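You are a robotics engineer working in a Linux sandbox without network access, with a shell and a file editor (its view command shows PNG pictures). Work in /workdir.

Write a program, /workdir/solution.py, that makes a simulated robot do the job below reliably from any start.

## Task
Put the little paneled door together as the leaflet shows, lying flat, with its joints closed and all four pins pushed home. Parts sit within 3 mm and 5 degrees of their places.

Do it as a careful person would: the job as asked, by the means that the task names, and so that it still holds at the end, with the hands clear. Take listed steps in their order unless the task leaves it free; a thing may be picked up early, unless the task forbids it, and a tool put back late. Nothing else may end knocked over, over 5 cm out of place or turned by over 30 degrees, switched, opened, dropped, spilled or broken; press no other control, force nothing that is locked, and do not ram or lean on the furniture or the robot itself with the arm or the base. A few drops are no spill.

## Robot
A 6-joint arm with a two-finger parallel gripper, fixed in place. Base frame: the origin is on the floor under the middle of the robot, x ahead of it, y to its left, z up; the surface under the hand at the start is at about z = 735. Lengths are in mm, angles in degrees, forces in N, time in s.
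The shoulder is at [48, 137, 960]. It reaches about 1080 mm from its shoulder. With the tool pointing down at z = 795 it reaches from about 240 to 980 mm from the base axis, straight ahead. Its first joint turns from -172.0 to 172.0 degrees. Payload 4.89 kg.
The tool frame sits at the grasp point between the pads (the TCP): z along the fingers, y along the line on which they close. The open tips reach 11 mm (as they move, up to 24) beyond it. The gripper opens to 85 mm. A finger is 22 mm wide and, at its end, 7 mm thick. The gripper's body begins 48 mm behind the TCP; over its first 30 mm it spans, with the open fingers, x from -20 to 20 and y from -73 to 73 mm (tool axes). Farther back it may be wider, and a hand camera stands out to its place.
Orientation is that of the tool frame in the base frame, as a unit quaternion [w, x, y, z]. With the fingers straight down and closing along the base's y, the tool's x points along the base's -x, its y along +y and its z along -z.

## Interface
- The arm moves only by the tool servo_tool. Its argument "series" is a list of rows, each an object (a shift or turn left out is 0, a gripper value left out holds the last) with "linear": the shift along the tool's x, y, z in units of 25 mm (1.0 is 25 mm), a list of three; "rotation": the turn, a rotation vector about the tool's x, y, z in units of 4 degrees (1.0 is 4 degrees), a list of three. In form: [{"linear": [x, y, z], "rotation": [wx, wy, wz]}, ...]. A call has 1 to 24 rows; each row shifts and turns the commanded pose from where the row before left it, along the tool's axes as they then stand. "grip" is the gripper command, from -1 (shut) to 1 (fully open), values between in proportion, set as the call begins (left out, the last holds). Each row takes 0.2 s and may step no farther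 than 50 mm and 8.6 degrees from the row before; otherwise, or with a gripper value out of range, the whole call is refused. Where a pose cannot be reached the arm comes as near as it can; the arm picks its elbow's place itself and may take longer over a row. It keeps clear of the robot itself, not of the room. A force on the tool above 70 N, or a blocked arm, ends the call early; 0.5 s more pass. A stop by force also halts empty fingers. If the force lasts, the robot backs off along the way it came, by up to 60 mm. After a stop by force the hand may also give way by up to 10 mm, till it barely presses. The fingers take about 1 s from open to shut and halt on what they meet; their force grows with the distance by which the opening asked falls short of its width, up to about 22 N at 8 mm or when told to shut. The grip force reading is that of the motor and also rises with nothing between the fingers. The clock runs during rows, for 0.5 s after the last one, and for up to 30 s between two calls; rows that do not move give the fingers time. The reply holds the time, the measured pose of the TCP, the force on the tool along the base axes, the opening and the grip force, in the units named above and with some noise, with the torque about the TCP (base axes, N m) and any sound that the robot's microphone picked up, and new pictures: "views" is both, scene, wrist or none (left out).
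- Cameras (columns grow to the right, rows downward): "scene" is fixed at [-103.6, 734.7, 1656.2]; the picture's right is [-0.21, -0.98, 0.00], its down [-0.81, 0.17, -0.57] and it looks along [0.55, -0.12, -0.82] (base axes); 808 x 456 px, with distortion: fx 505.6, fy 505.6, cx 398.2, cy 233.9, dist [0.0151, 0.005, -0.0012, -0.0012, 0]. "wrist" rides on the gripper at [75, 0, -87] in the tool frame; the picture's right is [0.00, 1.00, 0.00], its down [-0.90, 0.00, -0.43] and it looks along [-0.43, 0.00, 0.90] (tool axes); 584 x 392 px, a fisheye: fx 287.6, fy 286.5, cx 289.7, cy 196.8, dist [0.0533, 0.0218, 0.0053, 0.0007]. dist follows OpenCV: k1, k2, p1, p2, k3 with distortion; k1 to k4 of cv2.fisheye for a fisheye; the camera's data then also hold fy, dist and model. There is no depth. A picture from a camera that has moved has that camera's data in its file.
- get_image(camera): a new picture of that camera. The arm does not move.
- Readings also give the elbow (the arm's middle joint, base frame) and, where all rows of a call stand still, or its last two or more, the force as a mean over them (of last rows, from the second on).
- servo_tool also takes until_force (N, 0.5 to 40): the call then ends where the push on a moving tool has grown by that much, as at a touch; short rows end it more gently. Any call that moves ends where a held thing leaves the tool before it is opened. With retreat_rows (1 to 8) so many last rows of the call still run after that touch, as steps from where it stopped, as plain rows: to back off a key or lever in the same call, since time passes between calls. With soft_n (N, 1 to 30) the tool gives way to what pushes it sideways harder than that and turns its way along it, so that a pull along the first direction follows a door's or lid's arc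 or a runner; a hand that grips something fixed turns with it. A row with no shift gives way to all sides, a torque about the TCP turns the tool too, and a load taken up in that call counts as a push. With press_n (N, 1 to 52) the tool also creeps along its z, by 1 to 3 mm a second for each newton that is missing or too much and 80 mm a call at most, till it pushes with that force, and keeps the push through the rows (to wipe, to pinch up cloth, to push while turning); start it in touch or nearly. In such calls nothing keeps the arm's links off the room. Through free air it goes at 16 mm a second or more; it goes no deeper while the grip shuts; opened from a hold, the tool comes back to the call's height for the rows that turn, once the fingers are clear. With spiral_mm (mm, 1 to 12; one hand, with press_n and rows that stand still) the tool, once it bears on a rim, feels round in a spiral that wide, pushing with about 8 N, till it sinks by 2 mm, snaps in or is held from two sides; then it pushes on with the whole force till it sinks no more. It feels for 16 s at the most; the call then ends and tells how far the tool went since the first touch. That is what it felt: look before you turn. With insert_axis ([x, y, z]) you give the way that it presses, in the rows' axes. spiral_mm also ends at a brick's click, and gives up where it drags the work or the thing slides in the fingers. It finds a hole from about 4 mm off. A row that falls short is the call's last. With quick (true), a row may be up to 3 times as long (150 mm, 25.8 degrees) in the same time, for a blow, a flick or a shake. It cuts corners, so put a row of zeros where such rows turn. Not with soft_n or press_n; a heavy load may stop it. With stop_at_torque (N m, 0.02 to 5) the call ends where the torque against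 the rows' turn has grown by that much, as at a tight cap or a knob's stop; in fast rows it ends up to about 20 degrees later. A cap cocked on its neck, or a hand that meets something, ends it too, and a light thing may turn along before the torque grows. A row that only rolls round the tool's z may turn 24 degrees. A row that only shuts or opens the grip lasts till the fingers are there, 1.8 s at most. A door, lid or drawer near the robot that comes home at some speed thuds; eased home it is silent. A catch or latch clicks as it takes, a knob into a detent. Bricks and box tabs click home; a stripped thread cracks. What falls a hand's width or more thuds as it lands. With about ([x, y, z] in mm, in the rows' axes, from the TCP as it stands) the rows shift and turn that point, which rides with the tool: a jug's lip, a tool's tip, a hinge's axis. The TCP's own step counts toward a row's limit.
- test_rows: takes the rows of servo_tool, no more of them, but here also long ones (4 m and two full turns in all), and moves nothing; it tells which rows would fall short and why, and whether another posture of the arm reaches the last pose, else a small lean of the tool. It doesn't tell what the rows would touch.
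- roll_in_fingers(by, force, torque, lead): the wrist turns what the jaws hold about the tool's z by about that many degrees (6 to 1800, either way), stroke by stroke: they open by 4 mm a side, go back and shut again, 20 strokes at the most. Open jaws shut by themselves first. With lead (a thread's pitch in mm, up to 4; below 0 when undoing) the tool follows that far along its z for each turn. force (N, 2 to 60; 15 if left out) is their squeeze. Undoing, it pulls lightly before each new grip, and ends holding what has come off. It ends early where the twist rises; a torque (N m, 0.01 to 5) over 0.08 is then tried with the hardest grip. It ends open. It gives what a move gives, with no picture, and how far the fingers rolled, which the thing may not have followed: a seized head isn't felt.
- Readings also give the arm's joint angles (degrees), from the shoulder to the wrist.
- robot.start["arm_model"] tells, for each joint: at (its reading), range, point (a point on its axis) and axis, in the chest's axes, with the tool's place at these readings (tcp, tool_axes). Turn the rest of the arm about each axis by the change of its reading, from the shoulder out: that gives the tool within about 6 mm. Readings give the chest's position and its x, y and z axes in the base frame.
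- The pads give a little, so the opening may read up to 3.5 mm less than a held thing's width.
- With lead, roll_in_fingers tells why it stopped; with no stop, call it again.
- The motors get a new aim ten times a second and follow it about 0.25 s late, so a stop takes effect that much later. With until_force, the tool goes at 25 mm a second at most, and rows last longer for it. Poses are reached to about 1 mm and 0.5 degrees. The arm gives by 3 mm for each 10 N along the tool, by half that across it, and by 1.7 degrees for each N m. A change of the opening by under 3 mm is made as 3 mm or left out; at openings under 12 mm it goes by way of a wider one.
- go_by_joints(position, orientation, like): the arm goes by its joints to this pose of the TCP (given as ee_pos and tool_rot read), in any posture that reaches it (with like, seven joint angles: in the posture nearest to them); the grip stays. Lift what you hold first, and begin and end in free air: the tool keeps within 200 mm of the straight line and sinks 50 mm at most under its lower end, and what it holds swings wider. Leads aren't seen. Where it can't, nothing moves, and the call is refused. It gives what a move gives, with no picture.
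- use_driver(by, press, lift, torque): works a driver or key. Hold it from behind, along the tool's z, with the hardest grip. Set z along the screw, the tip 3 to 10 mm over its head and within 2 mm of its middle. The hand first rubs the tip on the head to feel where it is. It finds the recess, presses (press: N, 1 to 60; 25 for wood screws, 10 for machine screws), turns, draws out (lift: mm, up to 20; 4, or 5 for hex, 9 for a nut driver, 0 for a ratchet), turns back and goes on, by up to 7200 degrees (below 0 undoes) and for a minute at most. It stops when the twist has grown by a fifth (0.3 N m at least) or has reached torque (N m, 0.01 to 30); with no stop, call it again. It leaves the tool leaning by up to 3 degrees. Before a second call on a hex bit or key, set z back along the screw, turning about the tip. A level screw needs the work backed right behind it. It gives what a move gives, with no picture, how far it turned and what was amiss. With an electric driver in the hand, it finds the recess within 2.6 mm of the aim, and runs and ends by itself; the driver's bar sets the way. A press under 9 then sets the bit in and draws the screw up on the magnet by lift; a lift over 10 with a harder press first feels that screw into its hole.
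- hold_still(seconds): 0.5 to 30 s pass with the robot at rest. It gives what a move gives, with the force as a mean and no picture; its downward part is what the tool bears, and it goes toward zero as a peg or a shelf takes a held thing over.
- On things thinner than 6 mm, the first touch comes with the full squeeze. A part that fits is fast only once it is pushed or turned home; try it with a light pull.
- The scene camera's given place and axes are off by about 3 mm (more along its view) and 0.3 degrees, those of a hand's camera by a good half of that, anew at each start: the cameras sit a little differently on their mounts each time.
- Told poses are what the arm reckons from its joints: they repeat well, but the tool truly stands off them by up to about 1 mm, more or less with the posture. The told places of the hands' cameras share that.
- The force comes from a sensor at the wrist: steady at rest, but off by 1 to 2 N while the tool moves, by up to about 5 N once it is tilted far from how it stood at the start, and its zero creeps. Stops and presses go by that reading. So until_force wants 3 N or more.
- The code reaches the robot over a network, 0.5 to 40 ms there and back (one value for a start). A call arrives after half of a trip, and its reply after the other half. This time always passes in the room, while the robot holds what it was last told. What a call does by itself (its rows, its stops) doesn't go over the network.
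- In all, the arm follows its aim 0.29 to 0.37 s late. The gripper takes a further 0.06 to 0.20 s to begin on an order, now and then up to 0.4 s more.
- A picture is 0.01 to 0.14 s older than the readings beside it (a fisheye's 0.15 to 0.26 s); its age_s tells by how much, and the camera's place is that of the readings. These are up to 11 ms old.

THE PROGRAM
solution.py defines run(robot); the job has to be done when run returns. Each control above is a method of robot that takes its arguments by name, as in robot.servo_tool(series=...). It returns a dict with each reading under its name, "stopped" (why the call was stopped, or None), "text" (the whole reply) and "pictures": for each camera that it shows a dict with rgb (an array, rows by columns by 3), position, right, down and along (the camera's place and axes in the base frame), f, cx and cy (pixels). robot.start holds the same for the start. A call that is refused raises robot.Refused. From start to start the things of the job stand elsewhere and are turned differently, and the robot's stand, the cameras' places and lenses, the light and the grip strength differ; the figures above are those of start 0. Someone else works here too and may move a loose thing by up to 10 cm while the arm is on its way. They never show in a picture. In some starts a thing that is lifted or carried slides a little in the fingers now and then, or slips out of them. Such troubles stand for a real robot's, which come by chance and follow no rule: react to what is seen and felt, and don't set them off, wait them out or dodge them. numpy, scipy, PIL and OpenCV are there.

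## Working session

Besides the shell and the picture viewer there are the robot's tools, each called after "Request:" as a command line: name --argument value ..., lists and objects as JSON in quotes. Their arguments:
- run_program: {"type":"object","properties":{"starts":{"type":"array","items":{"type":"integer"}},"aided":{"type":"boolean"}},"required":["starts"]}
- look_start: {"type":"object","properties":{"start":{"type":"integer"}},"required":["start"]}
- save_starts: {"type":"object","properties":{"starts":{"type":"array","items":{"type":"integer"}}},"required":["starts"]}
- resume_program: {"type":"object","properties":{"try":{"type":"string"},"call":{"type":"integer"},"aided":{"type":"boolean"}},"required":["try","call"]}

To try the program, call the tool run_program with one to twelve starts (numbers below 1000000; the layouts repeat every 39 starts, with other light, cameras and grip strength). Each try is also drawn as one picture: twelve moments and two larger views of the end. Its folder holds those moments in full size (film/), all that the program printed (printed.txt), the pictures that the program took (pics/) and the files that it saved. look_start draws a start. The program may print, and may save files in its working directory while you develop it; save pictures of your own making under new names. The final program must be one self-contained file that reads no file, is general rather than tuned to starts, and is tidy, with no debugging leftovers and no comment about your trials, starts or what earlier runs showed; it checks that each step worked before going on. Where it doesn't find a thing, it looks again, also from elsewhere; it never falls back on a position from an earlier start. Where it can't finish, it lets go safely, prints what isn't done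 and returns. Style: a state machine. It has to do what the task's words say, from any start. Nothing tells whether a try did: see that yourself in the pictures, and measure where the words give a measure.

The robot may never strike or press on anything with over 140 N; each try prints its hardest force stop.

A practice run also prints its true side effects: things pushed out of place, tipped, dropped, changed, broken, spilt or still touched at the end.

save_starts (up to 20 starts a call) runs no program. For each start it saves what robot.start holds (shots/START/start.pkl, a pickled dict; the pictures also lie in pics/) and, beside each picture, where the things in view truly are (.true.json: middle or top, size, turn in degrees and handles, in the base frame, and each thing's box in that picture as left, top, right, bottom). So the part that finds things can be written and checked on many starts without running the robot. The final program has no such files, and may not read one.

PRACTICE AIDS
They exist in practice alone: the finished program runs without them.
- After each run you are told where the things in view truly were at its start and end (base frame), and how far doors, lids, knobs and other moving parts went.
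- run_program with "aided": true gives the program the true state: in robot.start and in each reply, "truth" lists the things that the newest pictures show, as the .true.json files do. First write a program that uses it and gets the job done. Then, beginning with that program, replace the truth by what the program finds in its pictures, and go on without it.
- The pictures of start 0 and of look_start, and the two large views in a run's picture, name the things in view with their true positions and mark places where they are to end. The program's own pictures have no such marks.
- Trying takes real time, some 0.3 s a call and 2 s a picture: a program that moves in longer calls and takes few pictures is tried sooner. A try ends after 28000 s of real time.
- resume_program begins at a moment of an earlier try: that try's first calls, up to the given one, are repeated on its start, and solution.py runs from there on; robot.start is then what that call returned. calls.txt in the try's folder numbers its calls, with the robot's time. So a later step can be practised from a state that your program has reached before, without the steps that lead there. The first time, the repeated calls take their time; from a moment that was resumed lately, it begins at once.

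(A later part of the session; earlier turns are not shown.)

Request:
run_program --starts '[70,74,54,60,40,41,45,46,49,50]'

```text
start 70: the program ran to its end; ended at 533 s after 293 calls; force stops 0; side effects: none; picture: runs/027_start70/film.png
truly, at the start (base frame, mm): knob stile middle [411.0, 613.0, 756.0], turned -49.0 degrees; drilled end rail middle [362.0, 804.0, 746.0], turned 28.0 degrees; drilled end rail middle [709.0, 394.0, 746.0], turned -59.0 degrees; double-grooved rail middle [558.0, 429.0, 746.0], turned -26.0 degrees; raised panel middle [372.0, 957.0, 746.0], turned -48.0 degrees; raised panel middle [404.0, 452.0, 746.0], turned -112.0 degrees; walnut pin middle [255.0, 861.0, 751.0], turned -32.0 degrees; walnut pin middle [207.0, 661.0, 751.0], turned 61.0 degrees; walnut pin middle [294.0, 607.0, 751.0], turned 103.0 degrees; walnut pin middle [155.0, 786.0, 751.0], turned -123.0 degrees; turned spacer middle [653.0, 222.0, 755.0], turned -51.0 degrees; turned spacer middle [686.0, 157.0, 755.0], turned -51.0 degrees; large drill bushing middle [737.0, 265.0, 757.0], turned -51.0 degrees; small drill bushing middle [763.0, 232.0, 757.0], turned -51.0 degrees; medium drill bushing middle [758.0, 309.0, 757.0], turned -51.0 degrees; bushing holder middle [767.0, 263.0, 748.0], turned -51.0 degrees
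truly, at the end (base frame, mm): knob stile middle [442.0, 600.0, 756.0], turned 128.0 degrees; drilled end rail middle [437.0, 711.0, 746.0], turned -51.0 degrees; drilled end rail middle [548.0, 570.0, 746.0], turned 129.0 degrees; double-grooved rail middle [493.0, 641.0, 746.0], turned -51.0 degrees; raised panel middle [464.0, 676.0, 746.0], turned -51.0 degrees; raised panel middle [521.0, 606.0, 746.0], turned -51.0 degrees; walnut pin middle [484.0, 749.0, 753.0], turned -67.0 degrees; walnut pin middle [390.0, 673.0, 753.0], turned 54.0 degrees; walnut pin middle [596.0, 608.0, 753.0], turned 82.0 degrees; walnut pin middle [501.0, 532.0, 753.0], turned -159.0 degrees; hinge stile middle [544.0, 681.0, 746.0], turned -51.0 degrees; pin holder middle [233.0, 710.0, 750.0], turned -51.0 degrees; leaflet middle [714.0, 773.0, 868.0], turned -54.0 degrees
truly, parts that move: brown mailer right inner wall turns from 90 (shut) to 0 (open) degrees: -0 at the start, -0 to -0 on the way, -0 at the end; brown mailer right wall top turns from 90 (shut) to 0 (open) degrees: -0 at the start, -0 to -0 on the way, -0 at the end; brown mailer right outer wall turns from 90 (shut) to 0 (open) degrees: -0 at the start, -0 to -0 on the way, -0 at the end; brown mailer right lid wing turns from 90 (shut) to 0 (open) degrees: 0 at the start, 0 to 0 on the way, 0 at the end; brown mailer right back ear turns from 90 (shut) to 0 (open) degrees: 0 at the start, 0 to 0 on the way, 0 at the end; brown mailer right front ear turns from 90 (shut) to 0 (open) degrees: -0 at the start, -0 to -0 on the way, -0 at the end
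The door is put together.

start 74: the program ran to its end; ended at 589 s after 315 calls; force stops 0; side effects: none; picture: runs/027_start74/film.png
truly, at the start (base frame, mm): knob stile middle [271.0, 459.0, 756.0], turned 132.0 degrees; drilled end rail middle [299.0, 609.0, 746.0], turned 155.0 degrees; drilled end rail middle [498.0, 251.0, 746.0], turned -82.0 degrees; double-grooved rail middle [606.0, 395.0, 746.0], turned -136.0 degrees; raised panel middle [326.0, 847.0, 746.0], turned 169.0 degrees; raised panel middle [401.0, 515.0, 746.0], turned -132.0 degrees; walnut pin middle [384.0, 439.0, 751.0], turned 108.0 degrees; walnut pin middle [233.0, 779.0, 751.0], turned 16.0 degrees; walnut pin middle [83.0, 659.0, 751.0], turned -134.0 degrees; walnut pin middle [221.0, 689.0, 751.0], turned 12.0 degrees; hinge stile middle [472.0, 611.0, 746.0], turned -51.0 degrees; pin holder middle [162.0, 639.0, 750.0], turned -51.0 degrees; leaflet middle [632.0, 715.0, 868.0], turned -46.0 degrees; turned spacer middle [582.0, 152.0, 755.0], turned -51.0 degrees; medium drill bushing middle [688.0, 239.0, 757.0], turned -51.0 degrees; large drill bushing middle [666.0, 195.0, 757.0], turned -51.0 degrees
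truly, at the end (base frame, mm): knob stile middle [371.0, 530.0, 756.0], turned 129.0 degrees; drilled end rail middle [365.0, 641.0, 746.0], turned -51.0 degrees; drilled end rail middle [478.0, 500.0, 746.0], turned 129.0 degrees; double-grooved rail middle [422.0, 571.0, 746.0], turned -51.0 degrees; raised panel middle [394.0, 607.0, 746.0], turned 129.0 degrees; raised panel middle [450.0, 536.0, 746.0], turned -51.0 degrees; walnut pin middle [318.0, 602.0, 753.0], turned 94.0 degrees; walnut pin middle [413.0, 679.0, 753.0], turned -20.0 degrees; walnut pin middle [431.0, 463.0, 753.0], turned 141.0 degrees; walnut pin middle [525.0, 538.0, 753.0], turned -10.0 degrees; hinge stile middle [473.0, 611.0, 746.0], turned -51.0 degrees; pin holder middle [162.0, 639.0, 750.0], turned -51.0 degrees; leaflet middle [632.0, 715.0, 868.0], turned -46.0 degrees
truly, parts that move: brown mailer right inner wall turns from 90 (shut) to 0 (open) degrees: -0 at the start, -0 to -0 on the way, -0 at the end; brown mailer right wall top turns from 90 (shut) to 0 (open) degrees: -0 at the start, -0 to -0 on the way, -0 at the end; brown mailer right outer wall turns from 90 (shut) to 0 (open) degrees: -0 at the start, -0 to -0 on the way, -0 at the end; brown mailer right front ear turns from 90 (shut) to 0 (open) degrees: -0 at the start, -0 to -0 on the way, -0 at the end; brown mailer right back ear turns from 90 (shut) to 0 (open) degrees: 0 at the start, 0 to 0 on the way, 0 at the end
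The door is put together.

start 54: the program ran to its end; ended at 526 s after 276 calls; force stops 0; side effects: none; picture: runs/027_start54/film.png
truly, at the start (base frame, mm): knob stile middle [359.0, 575.0, 756.0], turned -60.0 degrees; drilled end rail middle [359.0, 822.0, 746.0], turned -45.0 degrees; drilled end rail middle [602.0, 384.0, 746.0], turned 114.0 degrees; double-grooved rail middle [506.0, 586.0, 746.0], turned 26.0 degrees; raised panel middle [229.0, 878.0, 746.0], turned 13.0 degrees; raised panel middle [700.0, 523.0, 746.0], turned -125.0 degrees; walnut pin middle [143.0, 809.0, 751.0], turned -1.0 degrees; walnut pin middle [193.0, 787.0, 751.0], turned 144.0 degrees; walnut pin middle [210.0, 638.0, 751.0], turned -121.0 degrees; walnut pin middle [423.0, 950.0, 751.0], turned 71.0 degrees; turned spacer middle [653.0, 222.0, 755.0], turned -51.0 degrees; large drill bushing middle [737.0, 265.0, 757.0], turned -51.0 degrees; medium drill bushing middle [758.0, 309.0, 757.0], turned -51.0 degrees; turned spacer middle [686.0, 157.0, 755.0], turned -51.0 degrees; small drill bushing middle [763.0, 232.0, 757.0], turned -51.0 degrees; small drill bushing middle [785.0, 276.0, 757.0], turned -52.0 degrees
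truly, at the end (base frame, mm): knob stile middle [441.0, 601.0, 756.0], turned 128.0 degrees; drilled end rail middle [436.0, 712.0, 746.0], turned -52.0 degrees; drilled end rail middle [548.0, 571.0, 746.0], turned 128.0 degrees; double-grooved rail middle [492.0, 642.0, 746.0], turned -52.0 degrees; raised panel middle [465.0, 677.0, 746.0], turned -52.0 degrees; raised panel middle [520.0, 607.0, 746.0], turned -52.0 degrees; walnut pin middle [500.0, 533.0, 753.0], turned -38.0 degrees; walnut pin middle [484.0, 749.0, 753.0], turned 108.0 degrees; walnut pin middle [389.0, 675.0, 753.0], turned -143.0 degrees; walnut pin middle [595.0, 608.0, 753.0], turned 63.0 degrees; hinge stile middle [543.0, 682.0, 746.0], turned -52.0 degrees; pin holder middle [233.0, 710.0, 750.0], turned -51.0 degrees; leaflet middle [667.0, 837.0, 868.0], turned -50.0 degrees
truly, parts that move: brown mailer right inner wall turns from 90 (shut) to 0 (open) degrees: -0 at the start, -0 to -0 on the way, -0 at the end; brown mailer right wall top turns from 90 (shut) to 0 (open) degrees: -0 at the start, -0 to -0 on the way, -0 at the end; brown mailer right lid wing turns from 90 (shut) to 0 (open) degrees: 0 at the start, 0 to 0 on the way, 0 at the end; brown mailer right outer wall turns from 90 (shut) to 0 (open) degrees: -0 at the start, -0 to -0 on the way, -0 at the end; brown mailer right back ear turns from 90 (shut) to 0 (open) degrees: 0 at the start, 0 to 0 on the way, 0 at the end
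The door is put together.

start 60: the program ran to its end; ended at 821 s after 391 calls; force stops 0; side effects: none; picture: runs/027_start60/film.png
truly, at the start (base frame, mm): knob stile middle [598.0, 222.0, 756.0], turned -153.0 degrees; drilled end rail middle [519.0, 435.0, 746.0], turned -124.0 degrees; drilled end rail middle [742.0, 0.0, 746.0], turned 26.0 degrees; double-grooved rail middle [865.0, 161.0, 746.0], turned -77.0 degrees; raised panel middle [605.0, 687.0, 746.0], turned 16.0 degrees; raised panel middle [479.0, 294.0, 746.0], turned -141.0 degrees; walnut pin middle [326.0, 442.0, 751.0], turned -86.0 degrees; walnut pin middle [520.0, 557.0, 751.0], turned 134.0 degrees; walnut pin middle [705.0, 184.0, 751.0], turned 125.0 degrees; walnut pin middle [584.0, 455.0, 751.0], turned 45.0 degrees; pin holder middle [409.0, 392.0, 750.0], turned -51.0 degrees
truly, at the end (base frame, mm): knob stile middle [617.0, 282.0, 756.0], turned 128.0 degrees; drilled end rail middle [613.0, 393.0, 746.0], turned -52.0 degrees; drilled end rail middle [724.0, 252.0, 746.0], turned 129.0 degrees; double-grooved rail middle [669.0, 323.0, 746.0], turned -51.0 degrees; raised panel middle [697.0, 288.0, 746.0], turned -52.0 degrees; raised panel middle [641.0, 359.0, 746.0], turned -51.0 degrees; walnut pin middle [677.0, 215.0, 753.0], turned -86.0 degrees; walnut pin middle [660.0, 431.0, 753.0], turned 98.0 degrees; walnut pin middle [565.0, 356.0, 753.0], turned 170.0 degrees; walnut pin middle [772.0, 290.0, 753.0], turned 51.0 degrees; hinge stile middle [720.0, 364.0, 746.0], turned -51.0 degrees; pin holder middle [409.0, 392.0, 750.0], turned -51.0 degrees; leaflet middle [920.0, 408.0, 868.0], turned -50.0 degrees
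truly, parts that move: brown mailer right inner wall turns from 90 (shut) to 0 (open) degrees: -0 at the start, -0 to -0 on the way, -0 at the end; brown mailer right wall top turns from 90 (shut) to 0 (open) degrees: -0 at the start, -0 to -0 on the way, -0 at the end; brown mailer right back ear turns from 90 (shut) to 0 (open) degrees: 0 at the start, 0 to 0 on the way, 0 at the end; brown mailer right lid wing turns from 90 (shut) to 0 (open) degrees: 0 at the start, 0 to 0 on the way, 0 at the end; brown mailer right outer wall turns from 90 (shut) to 0 (open) degrees: -0 at the start, -0 to -0 on the way, -0 at the end; brown mailer right front ear turns from 90 (shut) to 0 (open) degrees: -0 at the start, -0 to -0 on the way, -0 at the end
While pinning the hinge side: a move ended early (stopped in row 9: the held thing left the tool; the commanded pose is now the measured one).
While sliding in the two panels: a move ended early (stopped in row 4: the force on the tool changed by as much as was asked; the commanded pose now lies on the row's line, as far along as the tool got).
While pinning the knob side: a move ended early (stopped in row 4: the held thing left the tool; the commanded pose is now the measured one).
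The door is put together.

start 40: the program ran to its end; ended at 781 s after 398 calls; force stops 0; side effects: none; picture: runs/027_start40/film.png
truly, at the start (base frame, mm): knob stile middle [377.0, 450.0, 756.0], turned 124.0 degrees; drilled end rail middle [407.0, 552.0, 746.0], turned 50.0 degrees; drilled end rail middle [753.0, 318.0, 746.0], turned 1.0 degrees; double-grooved rail middle [602.0, 390.0, 746.0], turned -178.0 degrees; raised panel middle [250.0, 765.0, 746.0], turned 72.0 degrees; raised panel middle [541.0, 218.0, 746.0], turned -11.0 degrees; walnut pin middle [307.0, 689.0, 751.0], turned 135.0 degrees; walnut pin middle [407.0, 834.0, 751.0], turned -43.0 degrees; walnut pin middle [176.0, 687.0, 751.0], turned 45.0 degrees; walnut pin middle [480.0, 445.0, 751.0], turned -87.0 degrees; pin holder middle [268.0, 604.0, 750.0], turned -51.0 degrees; cherry sample middle [183.0, 855.0, 743.0], turned -55.0 degrees
truly, at the end (base frame, mm): knob stile middle [477.0, 495.0, 756.0], turned 129.0 degrees; drilled end rail middle [472.0, 606.0, 746.0], turned -51.0 degrees; drilled end rail middle [584.0, 465.0, 746.0], turned 129.0 degrees; double-grooved rail middle [528.0, 535.0, 746.0], turned 129.0 degrees; raised panel middle [500.0, 571.0, 746.0], turned 128.0 degrees; raised panel middle [556.0, 502.0, 746.0], turned -51.0 degrees; walnut pin middle [631.0, 503.0, 753.0], turned 113.0 degrees; walnut pin middle [519.0, 644.0, 753.0], turned -65.0 degrees; walnut pin middle [538.0, 427.0, 753.0], turned 8.0 degrees; walnut pin middle [425.0, 568.0, 753.0], turned -69.0 degrees; hinge stile middle [579.0, 576.0, 746.0], turned -51.0 degrees; pin holder middle [268.0, 604.0, 750.0], turned -52.0 degrees; leaflet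 middle [699.0, 730.0, 868.0], turned -50.0 degrees
truly, parts that move: brown mailer right inner wall turns from 90 (shut) to 0 (open) degrees: -0 at the start, -0 to -0 on the way, -0 at the end; brown mailer right wall top turns from 90 (shut) to 0 (open) degrees: -0 at the start, -0 to -0 on the way, -0 at the end; brown mailer right outer wall turns from 90 (shut) to 0 (open) degrees: -0 at the start, -0 to -0 on the way, -0 at the end; brown mailer right front ear turns from 90 (shut) to 0 (open) degrees: -0 at the start, -0 to -0 on the way, -0 at the end
While sliding in the two panels: a move ended early (stopped in row 4: the held thing left the tool; the commanded pose is now the measured one).
While sliding in the two panels: a move ended early (stopped in row 9: the held thing left the tool; the commanded pose is now the measured one).
While sliding in the two panels: a move ended early (stopped in row 4: the held thing left the tool; the commanded pose is now the measured one).
While sliding in the two panels: a move ended early (stopped in row 4: the held thing left the tool; the commanded pose is now the measured one).
While fitting the knob stile: a move ended early (stopped in row 4: the held thing left the tool; the commanded pose is now the measured one).
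The door is put together.

start 41: the program ran to its end; ended at 689 s after 362 calls; force stops 0; side effects: none; picture: runs/027_start41/film.png
truly, at the start (base frame, mm): knob stile middle [420.0, 489.0, 756.0], turned -134.0 degrees; drilled end rail middle [426.0, 669.0, 746.0], turned 124.0 degrees; drilled end rail middle [749.0, 278.0, 746.0], turned 124.0 degrees; double-grooved rail middle [666.0, 418.0, 746.0], turned -61.0 degrees; raised panel middle [355.0, 830.0, 746.0], turned 50.0 degrees; raised panel middle [495.0, 324.0, 746.0], turned 44.0 degrees; walnut pin middle [364.0, 525.0, 751.0], turned -73.0 degrees; walnut pin middle [543.0, 470.0, 751.0], turned 33.0 degrees; walnut pin middle [283.0, 485.0, 751.0], turned 132.0 degrees; walnut pin middle [280.0, 786.0, 751.0], turned 65.0 degrees; turned spacer middle [688.0, 116.0, 755.0], turned -51.0 degrees; turned spacer middle [721.0, 51.0, 755.0], turned -51.0 degrees; large drill bushing middle [772.0, 159.0, 757.0], turned -51.0 degrees; small drill bushing middle [799.0, 126.0, 757.0], turned -51.0 degrees; medium drill bushing middle [794.0, 203.0, 757.0], turned -51.0 degrees; bushing holder middle [803.0, 157.0, 748.0], turned -51.0 degrees
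truly, at the end (base frame, mm): knob stile middle [476.0, 495.0, 756.0], turned 129.0 degrees; drilled end rail middle [471.0, 606.0, 746.0], turned -52.0 degrees; drilled end rail middle [584.0, 465.0, 746.0], turned 128.0 degrees; double-grooved rail middle [528.0, 535.0, 746.0], turned -51.0 degrees; raised panel middle [500.0, 571.0, 746.0], turned -51.0 degrees; raised panel middle [557.0, 501.0, 746.0], turned 129.0 degrees; walnut pin middle [424.0, 568.0, 753.0], turned -72.0 degrees; walnut pin middle [519.0, 643.0, 753.0], turned 50.0 degrees; walnut pin middle [631.0, 502.0, 753.0], turned 172.0 degrees; walnut pin middle [537.0, 427.0, 753.0], turned 44.0 degrees; hinge stile middle [579.0, 576.0, 746.0], turned -51.0 degrees; pin holder middle [268.0, 604.0, 750.0], turned -51.0 degrees; leaflet middle [692.0, 728.0, 868.0], turned -57.0 degrees
truly, parts that move: brown mailer right inner wall turns from 90 (shut) to 0 (open) degrees: -0 at the start, -0 to -0 on the way, -0 at the end; brown mailer right wall top turns from 90 (shut) to 0 (open) degrees: -0 at the start, -0 to -0 on the way, -0 at the end; brown mailer right front ear turns from 90 (shut) to 0 (open) degrees: -0 at the start, -0 to -0 on the way, -0 at the end; brown mailer right outer wall turns from 90 (shut) to 0 (open) degrees: -0 at the start, -0 to -0 on the way, -0 at the end; brown mailer right back ear turns from 90 (shut) to 0 (open) degrees: 0 at the start, 0 to 0 on the way, 0 at the end; brown mailer right lid wing turns from 90 (shut) to 0 (open) degrees: 0 at the start, 0 to 0 on the way, 0 at the end
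While fitting the three rails: a move ended early (stopped in row 4: the held thing left the tool; the commanded pose is now the measured one).
While pinning the hinge side: a move ended early (stopped in row 11: the held thing left the tool; the commanded pose is now the measured one).
The door is put together.

start 45: the program ran to its end; ended at 595 s after 312 calls; force stops 0; side effects: none; picture: runs/027_start45/film.png
truly, at the start (base frame, mm): knob stile middle [635.0, -185.0, 756.0], turned 120.0 degrees; drilled end rail middle [604.0, 125.0, 746.0], turned -32.0 degrees; drilled end rail middle [811.0, -324.0, 746.0], turned 168.0 degrees; double-grooved rail middle [953.0, -155.0, 746.0], turned 32.0 degrees; raised panel middle [694.0, 278.0, 746.0], turned -95.0 degrees; raised panel middle [763.0, -111.0, 746.0], turned 145.0 degrees; walnut pin middle [527.0, 261.0, 751.0], turned 86.0 degrees; walnut pin middle [427.0, 135.0, 751.0], turned 94.0 degrees; walnut pin middle [690.0, 106.0, 751.0], turned -130.0 degrees; walnut pin middle [609.0, -24.0, 751.0], turned -39.0 degrees; pin holder middle [480.0, 38.0, 750.0], turned -51.0 degrees; hinge stile middle [790.0, 10.0, 746.0], turned -51.0 degrees
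truly, at the end (base frame, mm): knob stile middle [689.0, -71.0, 756.0], turned 129.0 degrees; drilled end rail middle [684.0, 40.0, 746.0], turned -52.0 degrees; drilled end rail middle [796.0, -101.0, 746.0], turned 128.0 degrees; double-grooved rail middle [740.0, -31.0, 746.0], turned 129.0 degrees; raised panel middle [713.0, 5.0, 746.0], turned -52.0 degrees; raised panel middle [769.0, -65.0, 746.0], turned 129.0 degrees; walnut pin middle [732.0, 77.0, 753.0], turned 110.0 degrees; walnut pin middle [749.0, -139.0, 753.0], turned 133.0 degrees; walnut pin middle [637.0, 2.0, 753.0], turned -84.0 degrees; walnut pin middle [843.0, -64.0, 753.0], turned 9.0 degrees; hinge stile middle [792.0, 10.0, 746.0], turned -51.0 degrees; pin holder middle [479.0, 39.0, 750.0], turned -52.0 degrees; leaflet middle [952.0, 97.0, 868.0], turned -53.0 degrees
truly, parts that move: brown mailer right inner wall turns from 90 (shut) to 0 (open) degrees: -0 at the start, -0 to -0 on the way, -0 at the end; brown mailer right wall top turns from 90 (shut) to 0 (open) degrees: -0 at the start, -0 to -0 on the way, -0 at the end; brown mailer right back ear turns from 90 (shut) to 0 (open) degrees: 0 at the start, 0 to 0 on the way, 0 at the end; brown mailer right lid wing turns from 90 (shut) to 0 (open) degrees: 0 at the start, 0 to 0 on the way, 0 at the end; brown mailer right outer wall turns from 90 (shut) to 0 (open) degrees: -0 at the start, -0 to -0 on the way, -0 at the end
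The door is put together.

start 46: the program ran to its end; ended at 505 s after 273 calls; force stops 0; side effects: none; picture: runs/027_start46/film.png
truly, at the start (base frame, mm): knob stile middle [455.0, 510.0, 756.0], turned -140.0 degrees; drilled end rail middle [461.0, 692.0, 746.0], turned -45.0 degrees; drilled end rail middle [784.0, 320.0, 746.0], turned -113.0 degrees; double-grooved rail middle [569.0, 434.0, 746.0], turned -101.0 degrees; raised panel middle [363.0, 750.0, 746.0], turned 28.0 degrees; raised panel middle [675.0, 252.0, 746.0], turned -140.0 degrees; walnut pin middle [467.0, 762.0, 751.0], turned 133.0 degrees; walnut pin middle [406.0, 558.0, 751.0], turned 114.0 degrees; walnut pin middle [463.0, 331.0, 751.0], turned -27.0 degrees; walnut pin middle [284.0, 566.0, 751.0], turned -39.0 degrees; pin holder middle [339.0, 604.0, 750.0], turned -51.0 degrees; hinge stile middle [649.0, 576.0, 746.0], turned -51.0 degrees
truly, at the end (base frame, mm): knob stile middle [548.0, 494.0, 756.0], turned 128.0 degrees; drilled end rail middle [543.0, 606.0, 746.0], turned -51.0 degrees; drilled end rail middle [655.0, 465.0, 746.0], turned 129.0 degrees; double-grooved rail middle [599.0, 535.0, 746.0], turned -51.0 degrees; raised panel middle [570.0, 570.0, 746.0], turned -51.0 degrees; raised panel middle [627.0, 499.0, 746.0], turned -51.0 degrees; walnut pin middle [589.0, 643.0, 753.0], turned 111.0 degrees; walnut pin middle [496.0, 568.0, 753.0], turned 108.0 degrees; walnut pin middle [702.0, 502.0, 753.0], turned -19.0 degrees; walnut pin middle [608.0, 427.0, 753.0], turned -61.0 degrees; hinge stile middle [649.0, 576.0, 746.0], turned -51.0 degrees; pin holder middle [339.0, 604.0, 750.0], turned -51.0 degrees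; leaflet middle [749.0, 702.0, 868.0], turned -45.0 degrees
truly, parts that move: brown mailer right inner wall turns from 90 (shut) to 0 (open) degrees: -0 at the start, -0 to -0 on the way, -0 at the end; brown mailer right wall top turns from 90 (shut) to 0 (open) degrees: -0 at the start, -0 to -0 on the way, -0 at the end; brown mailer right outer wall turns from 90 (shut) to 0 (open) degrees: -0 at the start, -0 to -0 on the way, -0 at the end
The door is put together.

start 49: the program ran to its end; ended at 602 s after 318 calls; force stops 0; side effects: none; picture: runs/027_start49/film.png
truly, at the start (base frame, mm): knob stile middle [461.0, 436.0, 756.0], turned 14.0 degrees; drilled end rail middle [328.0, 768.0, 746.0], turned 132.0 degrees; drilled end rail middle [568.0, 287.0, 746.0], turned -52.0 degrees; double-grooved rail middle [342.0, 508.0, 746.0], turned -43.0 degrees; raised panel middle [422.0, 901.0, 746.0], turned 71.0 degrees; raised panel middle [662.0, 422.0, 746.0], turned -94.0 degrees; walnut pin middle [110.0, 722.0, 751.0], turned -178.0 degrees; walnut pin middle [364.0, 599.0, 751.0], turned -76.0 degrees; walnut pin middle [439.0, 599.0, 751.0], turned 46.0 degrees; walnut pin middle [214.0, 571.0, 751.0], turned 169.0 degrees; pin holder middle [197.0, 675.0, 750.0], turned -51.0 degrees
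truly, at the end (base frame, mm): knob stile middle [405.0, 566.0, 756.0], turned 129.0 degrees; drilled end rail middle [400.0, 676.0, 746.0], turned -52.0 degrees; drilled end rail middle [513.0, 536.0, 746.0], turned 128.0 degrees; double-grooved rail middle [457.0, 607.0, 746.0], turned -52.0 degrees; raised panel middle [429.0, 641.0, 746.0], turned 129.0 degrees; raised panel middle [484.0, 570.0, 746.0], turned -51.0 degrees; walnut pin middle [465.0, 498.0, 753.0], turned 144.0 degrees; walnut pin middle [447.0, 714.0, 754.0], turned -69.0 degrees; walnut pin middle [352.0, 639.0, 753.0], turned 39.0 degrees; walnut pin middle [559.0, 573.0, 753.0], turned 145.0 degrees; hinge stile middle [507.0, 647.0, 746.0], turned -51.0 degrees; pin holder middle [198.0, 675.0, 750.0], turned -52.0 degrees; leaflet middle [676.0, 711.0, 868.0], turned -51.0 degrees
truly, parts that move: brown mailer right inner wall turns from 90 (shut) to 0 (open) degrees: -0 at the start, -0 to -0 on the way, -0 at the end; brown mailer right wall top turns from 90 (shut) to 0 (open) degrees: -0 at the start, -0 to -0 on the way, -0 at the end; brown mailer right lid wing turns from 90 (shut) to 0 (open) degrees: 0 at the start, 0 to 0 on the way, 0 at the end; brown mailer right outer wall turns from 90 (shut) to 0 (open) degrees: -0 at the start, -0 to -0 on the way, -0 at the end; brown mailer right front ear turns from 90 (shut) to 0 (open) degrees: -0 at the start, -0 to -0 on the way, -0 at the end
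The door is put together.

start 50: the program ran to its end; ended at 640 s after 338 calls; force stops 0; side effects: none; picture: runs/027_start50/film.png
truly, at the start (base frame, mm): knob stile middle [418.0, 423.0, 756.0], turned 120.0 degrees; drilled end rail middle [443.0, 659.0, 746.0], turned -45.0 degrees; drilled end rail middle [667.0, 268.0, 746.0], turned 131.0 degrees; double-grooved rail middle [538.0, 512.0, 746.0], turned 76.0 degrees; raised panel middle [518.0, 838.0, 746.0], turned 59.0 degrees; raised panel middle [582.0, 326.0, 746.0], turned -34.0 degrees; walnut pin middle [242.0, 743.0, 751.0], turned 51.0 degrees; walnut pin middle [460.0, 580.0, 751.0], turned 167.0 degrees; walnut pin middle [403.0, 695.0, 751.0], turned -118.0 degrees; walnut pin middle [391.0, 805.0, 751.0], turned -155.0 degrees; pin holder middle [303.0, 639.0, 750.0], turned -51.0 degrees; cherry sample middle [218.0, 891.0, 743.0], turned -55.0 degrees; brown mailer right front ear middle [23.0, 944.0, 736.0], turned to -0.0 degrees (shut 90.0, open 0.0); brown mailer right inner wall middle [125.0, 939.0, 736.0], turned to -0.0 degrees (shut 90.0, open 0.0); brown mailer right wall top middle [107.0, 962.0, 736.0], turned to -0.0 degrees (shut 90.0, open 0.0)
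truly, at the end (base frame, mm): knob stile middle [512.0, 530.0, 756.0], turned 129.0 degrees; drilled end rail middle [620.0, 500.0, 746.0], turned 129.0 degrees; drilled end rail middle [507.0, 641.0, 746.0], turned -51.0 degrees; double-grooved rail middle [563.0, 571.0, 746.0], turned 129.0 degrees; raised panel middle [537.0, 606.0, 746.0], turned 128.0 degrees; raised panel middle [592.0, 536.0, 746.0], turned -52.0 degrees; walnut pin middle [573.0, 463.0, 753.0], turned 30.0 degrees; walnut pin middle [460.0, 603.0, 753.0], turned 168.0 degrees; walnut pin middle [667.0, 537.0, 753.0], turned -139.0 degrees; walnut pin middle [555.0, 679.0, 753.0], turned -176.0 degrees; hinge stile middle [614.0, 611.0, 746.0], turned -51.0 degrees; pin holder middle [304.0, 639.0, 750.0], turned -51.0 degrees; leaflet middle [784.0, 671.0, 868.0], turned -44.0 degrees
truly, parts that move: brown mailer right front ear turns from 90 (shut) to 0 (open) degrees: -0 at the start, -0 to -0 on the way, -0 at the end; brown mailer right inner wall turns from 90 (shut) to 0 (open) degrees: -0 at the start, -0 to -0 on the way, -0 at the end; brown mailer right wall top turns from 90 (shut) to 0 (open) degrees: -0 at the start, -0 to -0 on the way, -0 at the end; brown mailer right lid wing turns from 90 (shut) to 0 (open) degrees: 0 at the start, 0 to 0 on the way, 0 at the end; brown mailer right outer wall turns from 90 (shut) to 0 (open) degrees: -0 at the start, -0 to -0 on the way, -0 at the end
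While fitting the knob stile: a move ended early (stopped in row 5: the held thing left the tool; the commanded pose is now the measured one).
The door is put together.
```

```bash
cd /workdir && ls runs/027_start49 runs/027_start49/film | head -40; grep -A4 PRESS runs/027_start49/trace.txt | grep -v "CARRY\|PLUG" | cut -c1-140
```

```text
runs/027_start49:
calls.txt
film
film.png
pics
printed.txt
replies.pkl
snaps.pkl
solution.py
trace.txt

runs/027_start49/film:
00_0s.png
01_20s.png
02_69s.png
03_97s.png
04_123s.png
05_154s.png
06_204s.png
07_254s.png
08_315s.png
09_399s.png
10_498s.png
11_602s.png
145  293s PRESS pin(91.6,-4.2,z0.7,t0) L1.00
147  296s     grip 0.0 27N
149  300s     move STOP stopped in row 8: the force on the tool  miss [0.  0.4 6.3] F [1. 1. 1.] op0.0
153  308s   look pin(-236.5,-203.6,z10.9,t0) L1.00
--
167  331s PRESS pin(-88.1,-4.4,z1.3,t0) L1.00
169  334s     grip 0.0 17N
171  337s     move ok miss [-0.1  0.   6. ] F [ 2. -2. 11.] op0.0
175  344s   look panel(272.0,-18.1,47.5d) L1.00
--
287  548s PRESS pin(-89.7,-126.4,z1.0,t0) L1.00
289  552s     grip 0.0 26N
291  556s     move STOP stopped in row 8: the force on the tool  miss [-0.2  0.3  6.3] F [2. 0. 1.] op0.0
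295  563s   look pin(-306.0,-264.3,z0.0,t0) L1.00
--
308  588s PRESS pin(89.3,-124.7,z1.0,t0) L1.00
310  591s     grip 0.0 26N
312  595s     move STOP stopped in row 8: the force on the tool  miss [ 0.2 -0.7  6.4] F [2. 1. 1.] op0.0
316  600s   look
318  602s   look
```

View /workdir/runs/027_start49/film.png

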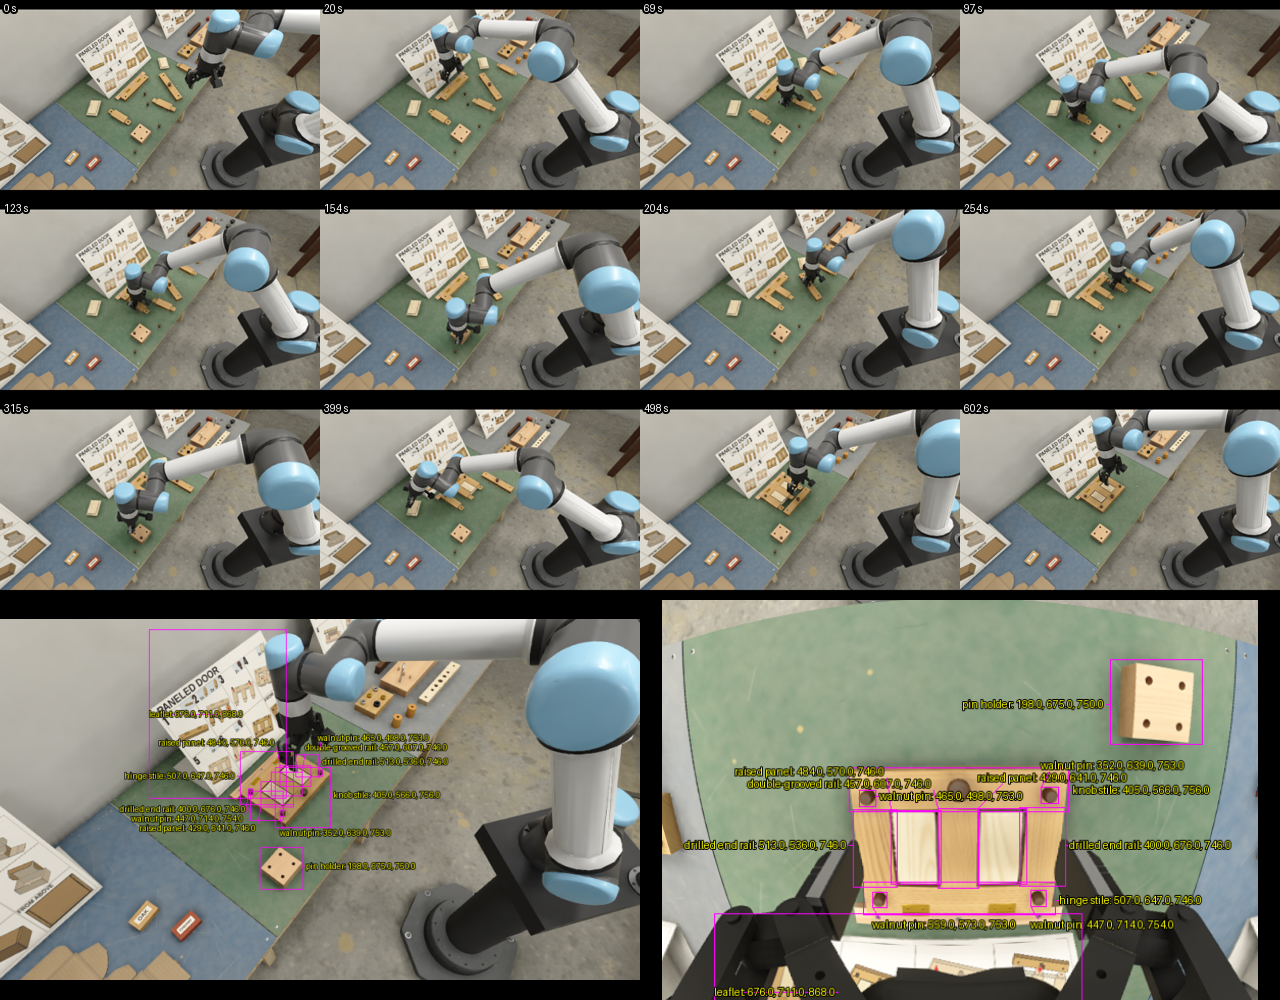

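```bash
cd /workdir; wc -l src/*.py; cat build.sh; cat src/00* 2>/dev/null; cat src/10* src/20*
```

```text
   173 src/10_geometry.py
   184 src/20_arm.py
   166 src/30_camera.py
   308 src/40_things.py
    54 src/45_door.py
   393 src/50_bench.py
   357 src/60_planner.py
   246 src/70_hands.py
   294 src/80_job.py
  2175 total
#!/bin/bash
# ./build.sh -> final solution.py ; ./build.sh dev -> with recorder and trace
cd /workdir; cat src/*.py > solution.py; [ "$1" = dev ] && cat devtail.py >> solution.py; python3 -m py_compile solution.py
"""Puts the paneled door together in the order of its leaflet.

Lengths are in mm, angles in degrees, forces in N.  The door's frame sits under the middle of
the hinge stile: x along the stile, y towards the batten behind it, z up from the bench.
"""
import contextlib
import enum
import functools
import itertools

import cv2
import numpy as np
from scipy.spatial import ConvexHull
from scipy.spatial.transform import Rotation


class Setback(Exception):
    """A step did not go as meant; the state machine looks again and tries anew."""


class NoVantage(Setback):
    """The hand's camera cannot get a view of a spot."""


# ----------------------------------------------------------------------------------------------
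# Geometry
# ----------------------------------------------------------------------------------------------

UP = np.array([0.0, 0.0, 1.0])


def rotation(vector):
    return Rotation.from_rotvec(vector, degrees=True).as_matrix()


def rotation_vector(matrix):
    return Rotation.from_matrix(matrix).as_rotvec(degrees=True)


def about_z(angle):
    c, s = np.cos(np.radians(angle)), np.sin(np.radians(angle))
    return np.array([[c, -s, 0.0], [s, c, 0.0], [0.0, 0.0, 1.0]])


def heading(vector):
    return np.degrees(np.arctan2(vector[1], vector[0]))


def wrap(angle, period=360.0):
    return (angle + period / 2) % period - period / 2


def norm(vectors):
    return np.linalg.norm(vectors, axis=-1)


def unit(vectors):
    return vectors / (norm(vectors)[..., None] + 1e-12)


def angle_between(first, second):
    return norm(rotation_vector(first.axes.T @ second.axes))


class Pose:
    """A rigid frame.  Called with points of its own, it gives them in its parent's frame."""

    def __init__(self, p, axes=None):
        self.p = np.array(p, float)
        self.axes = np.eye(3) if axes is None else axes

    def __call__(self, points):
        return np.asarray(points, float) @ self.axes.T + self.p

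    def __mul__(self, other):
        return Pose(self(other.p), self.axes @ other.axes)

    def local(self, points):
        return (np.asarray(points, float) - self.p) @ self.axes

    def inverse(self):
        return Pose(-self.p @ self.axes, self.axes.T)

    def nudged(self, step):
        """Shifted by step[:3] and turned by step[3:], both along its own axes."""
        return self * Pose(step[:3], rotation(step[3:]))

    @property
    def yaw(self):
        return heading(self.axes[:, 0])

    @property
    def tilt(self):
        return np.degrees(np.arccos(np.clip(self.axes[2, 2], -1.0, 1.0)))


def flat(x, y, z=0.0, yaw=0.0):
    return Pose([x, y, z], about_z(yaw))


class Hand(Pose):
    """A pose of the tool.

    With no lean the fingers point down and the camera looks out towards yaw; a positive lean
    swings the fingertips out that way too.  cant is the slope of the closing line.
    """

    def __init__(self, p, yaw, lean=0.0, cant=0.0):
        c, s = np.cos(np.radians(lean)), np.sin(np.radians(lean))
        axes = np.array([[-c, 0.0, s], [0.0, 1.0, 0.0], [-s, 0.0, -c]])
        super().__init__(p, about_z(yaw) @ (rotation([cant, 0, 0]) @ axes if cant else axes))
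        self.turn, self.lean, self.cant = yaw, lean, cant

    def shifted(self, by):
        return Hand(self.p + by, self.turn, self.lean, self.cant)

    def backed(self, distance):
        return self.shifted(-distance * self.axes[:, 2])

    def placing(self, point, target):
        """The same attitude, with a point of the tool's frame at the target."""
        return self.shifted(target - self(point))

    def at_height(self, z):
        return self.shifted((z - self.p[2]) * UP)

    def carried(self, source, target):
        """Where the hand is once the thing it holds has gone from one level pose to another."""
        turn = target.yaw - source.yaw
        return Hand(target.p + about_z(turn) @ (self.p - source.p), self.turn + turn, self.lean)


def box(x, y, z):
    """The corners of a box; each argument is a range, or a half width about zero."""
    spans = [s if isinstance(s, tuple) else (-s, s) for s in (x, y, z)]
    return np.array(list(itertools.product(*spans)), float)


def ring(x, y, z, radius, count=20):
    angles = np.linspace(0, 2 * np.pi, count, endpoint=False)
    return np.stack([x + radius * np.cos(angles), y + radius * np.sin(angles), np.full(count, z)], 1)


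def turned(*profile):
    """Points round a turned body on the z axis, from (height, radius) pairs."""
    return np.vstack([ring(0, 0, z, radius) for z, radius in profile])


def lattice(x, y, z, pitch):
    """Points that fill a box, given as for box()."""
    spans = [s if isinstance(s, tuple) else (-s, s) for s in (x, y, z)]
    ticks = [np.linspace(a, b, int(np.ceil(abs(b - a) / pitch)) + 1) for a, b in spans]
    return np.stack(np.meshgrid(*ticks, indexing="ij"), -1).reshape(-1, 3)


class Solid:
    """A convex body, as its corner points and as the planes that bound it."""

    def __init__(self, *points):
        self.points = np.vstack(points)
        planes = np.unique(ConvexHull(self.points).equations.round(5), axis=0)
        self.normals, self.offsets = planes[:, :3], planes[:, 3]

    def distance(self, points):
        """How far the points are outside it, at least; below zero inside."""
        return (points @ self.normals.T + self.offsets).max(-1)

    def entry(self, eye, points):
        """Where the lines from eye through the points enter it (1 is at the point), or infinity."""
        rate = (points - eye) @ self.normals.T
        at = -(self.normals @ eye + self.offsets) / np.where(abs(rate) < 1e-9, 1e-9, rate)
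        first = np.where(rate < 0, at, -np.inf).max(-1)
        return np.where(first < np.where(rate >= 0, at, np.inf).min(-1), first, np.inf)


# ----------------------------------------------------------------------------------------------
# The arm
# ----------------------------------------------------------------------------------------------

FULL_OPENING = 85.0
CAMERA_PLACE = np.array([75.0, 0.0, -87.0])


def tip_reach(opening):
    """How far the fingertips stand out beyond the TCP."""
    return np.interp(opening, [0, 14, 25, 40, 55, 70, 85], [24.0, 24.1, 23.9, 22.3, 19.8, 16.0, 10.5])


def grip_command(opening):
    return float(np.clip(2 * opening / FULL_OPENING - 1, -1, 1))


def line(start, goal, pace):
    """Evenly spaced hands from start to goal, at most pace (mm) and 7 degrees apart."""
    first, last = (np.array([hand.turn, hand.lean, hand.cant]) for hand in (start, goal))
    swing = norm(last - first) * (1.3 if max(abs(start.cant), abs(goal.cant)) > 2 else 1.0)
    count = int(np.ceil(max(norm(goal.p - start.p) / pace, swing / 7.0, 1.0)))
    return [Hand(start.p + f * (goal.p - start.p), *(first + f * (last - first))) for f in np.arange(1, count + 1) / count]


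class Kinematics:
    """Tells which poses the arm reaches with its elbow up."""

    STRETCH = 0.988
    ROLL_LIMIT = 166.0

    def __init__(self, start):
        model = start["arm_model"]
        points, axes = np.array(model["point"], float), np.array(model["axis"], float)
        side = axes[1]

        def link(a, b):
            return norm(np.cross(points[b] - points[a], side))

        self.base = points[0] + start["chest position"]
        self.length = link(1, 3) + link(3, 4)
        self.offset = (points[5] - points[0]) @ side
        self.wrist = abs((points[6] - points[5]) @ axes[5])
        self.tool = abs((np.array(model["tcp"]) - points[5]) @ axes[6])

    def bearing(self, p):
        """The heading of the arm's plane when it reaches for p."""
        d = np.asarray(p)[:2] - self.base[:2]
        return heading(d) - np.degrees(np.arcsin(min(1.0, self.offset / norm(d))))

    def wrist_points(self, hand):
        """The wrist's two joints and the forearm's end, from the tool inwards."""
        along = hand.axes[:, 2]
        outer = hand.p - self.tool * along
        side = about_z(self.bearing(outer))[:, 1]
        inner = outer - self.wrist * unit(np.cross(along, side))
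        return np.array([outer, inner, inner - self.offset * side])

    def solve(self, hand):
        """How far the arm is stretched (1 is straight) and the roll of its last joint."""
        outer, inner, forearm = self.wrist_points(hand)
        x, y, _ = (outer - inner) @ hand.axes
        return norm(forearm - self.base) / self.length, np.degrees(np.arctan2(y, -x))

    def reaches(self, hand):
        stretch, roll = self.solve(hand)
        return 0.2 < stretch < self.STRETCH and abs(roll) < self.ROLL_LIMIT

    def unwound(self, hand):
        """The same pose, with the yaw counted the way that the last joint can turn to it."""
        bearing = self.bearing(hand.p - self.tool * hand.axes[:, 2])
        middle = bearing - self.solve(hand)[1]
        return Hand(hand.p, middle + wrap(hand.turn - middle), hand.lean, hand.cant)


class Arm:
    """Moves the tool.  Rows count from the commanded pose, which is tracked by a Kalman filter."""

    MAX_ROWS = 24
    REST = {"linear": [0.0, 0.0, 0.0]}
    SCATTER = np.diag([0.4, 0.4, 0.4, 0.15, 0.15, 0.15]) ** 2

    def __init__(self, robot):
        self.robot = robot
        self.kinematics = Kinematics(robot.start)
        self.pads = Pose([0, 0, 0])
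        self.hindrance = None
        self.read(robot.start)
        self.command = self.pose
        self.doubt = 4 * self.SCATTER
        self.aim = self.hand

    def read(self, reply):
        w, x, y, z = reply["tool_rot"]
        self.reply = reply
        self.pose = Pose(reply["ee_pos"], Rotation.from_quat([x, y, z, w]).as_matrix()) * self.pads
        self.opening = reply["opening"]
        self.force = np.array(reply["wrist_force"], float)

    def centre_on_pads(self, offset):
        """From now on poses are those of the true middle between the pads, offset along the tool's y."""
        self.pads = Pose([0, offset, 0])
        self.command = self.command * self.pads
        self.aim = self.aim.shifted(offset * self.aim.axes[:, 1])
        self.read(self.reply)

    @property
    def hand(self):
        """The measured pose as a Hand."""
        axes = self.pose.axes
        yaw = heading(axes[:, 1]) - 90
        x, _, z = about_z(yaw)[:, 0] @ axes
        return self.kinematics.unwound(Hand(self.pose.p, yaw, heading([-x, z]), round(np.degrees(np.arcsin(axes[2, 1])) / 2) * 2))

    def move(self, *goals, pace=35.0, guard=None, opening=None):
        """Goes through the goals in straight lines.  Returns False if it was stopped on the way."""
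        path, last = [], self.aim
        for goal in goals:
            goal = self.kinematics.unwound(goal)
            path += line(last, goal, pace) + [goal] * (len(goals) > 1)
            last = goal
        options = {} if guard is None else {"until_force": guard}
        if opening is not None:
            options["grip"] = grip_command(opening)
        return all(self.send(path[i:i + self.MAX_ROWS], options)
                   for i in range(0, len(path), self.MAX_ROWS))

    def send(self, path, options):
        rows, last = [], self.command
        for pose in path:
            step = self.pads * last.inverse() * pose * self.pads.inverse()
            rows.append({"linear": (step.p / 25).tolist(),
                         "rotation": (rotation_vector(step.axes) / 4).tolist()})
            last = pose
        start = self.command
        self.read(self.robot.servo_tool(series=rows, **options))
        fell_short = norm(path[-1].p - self.pose.p) > 12 or angle_between(path[-1], self.pose) > 3
        self.hindrance = self.reply["stopped"] or fell_short and "the arm fell short"
        self.aim = self.stopping_place(path) if self.hindrance else path[-1]
        self.track(start, self.hindrance)
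        return not self.hindrance

    def stopping_place(self, path):
        """The commanded pose after a stop: on the path, as far along as the tool got."""
        nearest = min(path, key=lambda pose: norm(pose.p - self.pose.p) + angle_between(pose, self.pose))
        way = unit(path[-1].p - self.command.p)
        aim = nearest.shifted(way * ((self.pose.p - nearest.p) @ way))
        strayed = norm(aim.p - self.pose.p) > 2 or angle_between(aim, self.pose) > 1
        return self.hand if strayed else aim

    def track(self, start, stopped):
        carry = np.eye(6)
        carry[:3, 3:] = np.radians(np.cross(self.aim.p - start.p, np.eye(3)))
        self.doubt = carry @ self.doubt @ carry.T + self.SCATTER * (1.0 if stopped else 0.01)
        miss = np.r_[self.pose.p - self.aim.p, rotation_vector(self.pose.axes @ self.aim.axes.T)]
        if norm(miss[:3]) > 3:
            self.doubt = self.doubt + 100 * self.SCATTER
        gain = self.doubt @ np.linalg.inv(self.doubt + self.SCATTER)
        drift = gain @ miss
        self.doubt = (np.eye(6) - gain) @ self.doubt
        self.command = Pose(self.aim.p + drift[:3], rotation(drift[3:]) @ self.aim.axes)

    def settle(self, goal):
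        """Goes to a pose in free air and trims what the joints' stiction leaves."""
        self.move(goal)
        for _ in range(2):
            miss = goal.p - self.pose.p
            if norm(miss[:2]) < 0.45:
                break
            self.move(self.aim.shifted(0.7 * miss))

    def grip(self, opening):
        """Works the fingers with the arm at rest."""
        self.read(self.robot.servo_tool(series=[self.REST], grip=grip_command(opening)))

    def holds(self, width):
        return abs(self.opening - width) < 0.15 * width + 2 and self.reply["gripper_force"] > 8

    def picture(self):
        """A wrist picture taken at rest."""
        self.read(self.robot.servo_tool(series=[self.REST], views="wrist"))
        return self.reply["pictures"]["wrist"]
```

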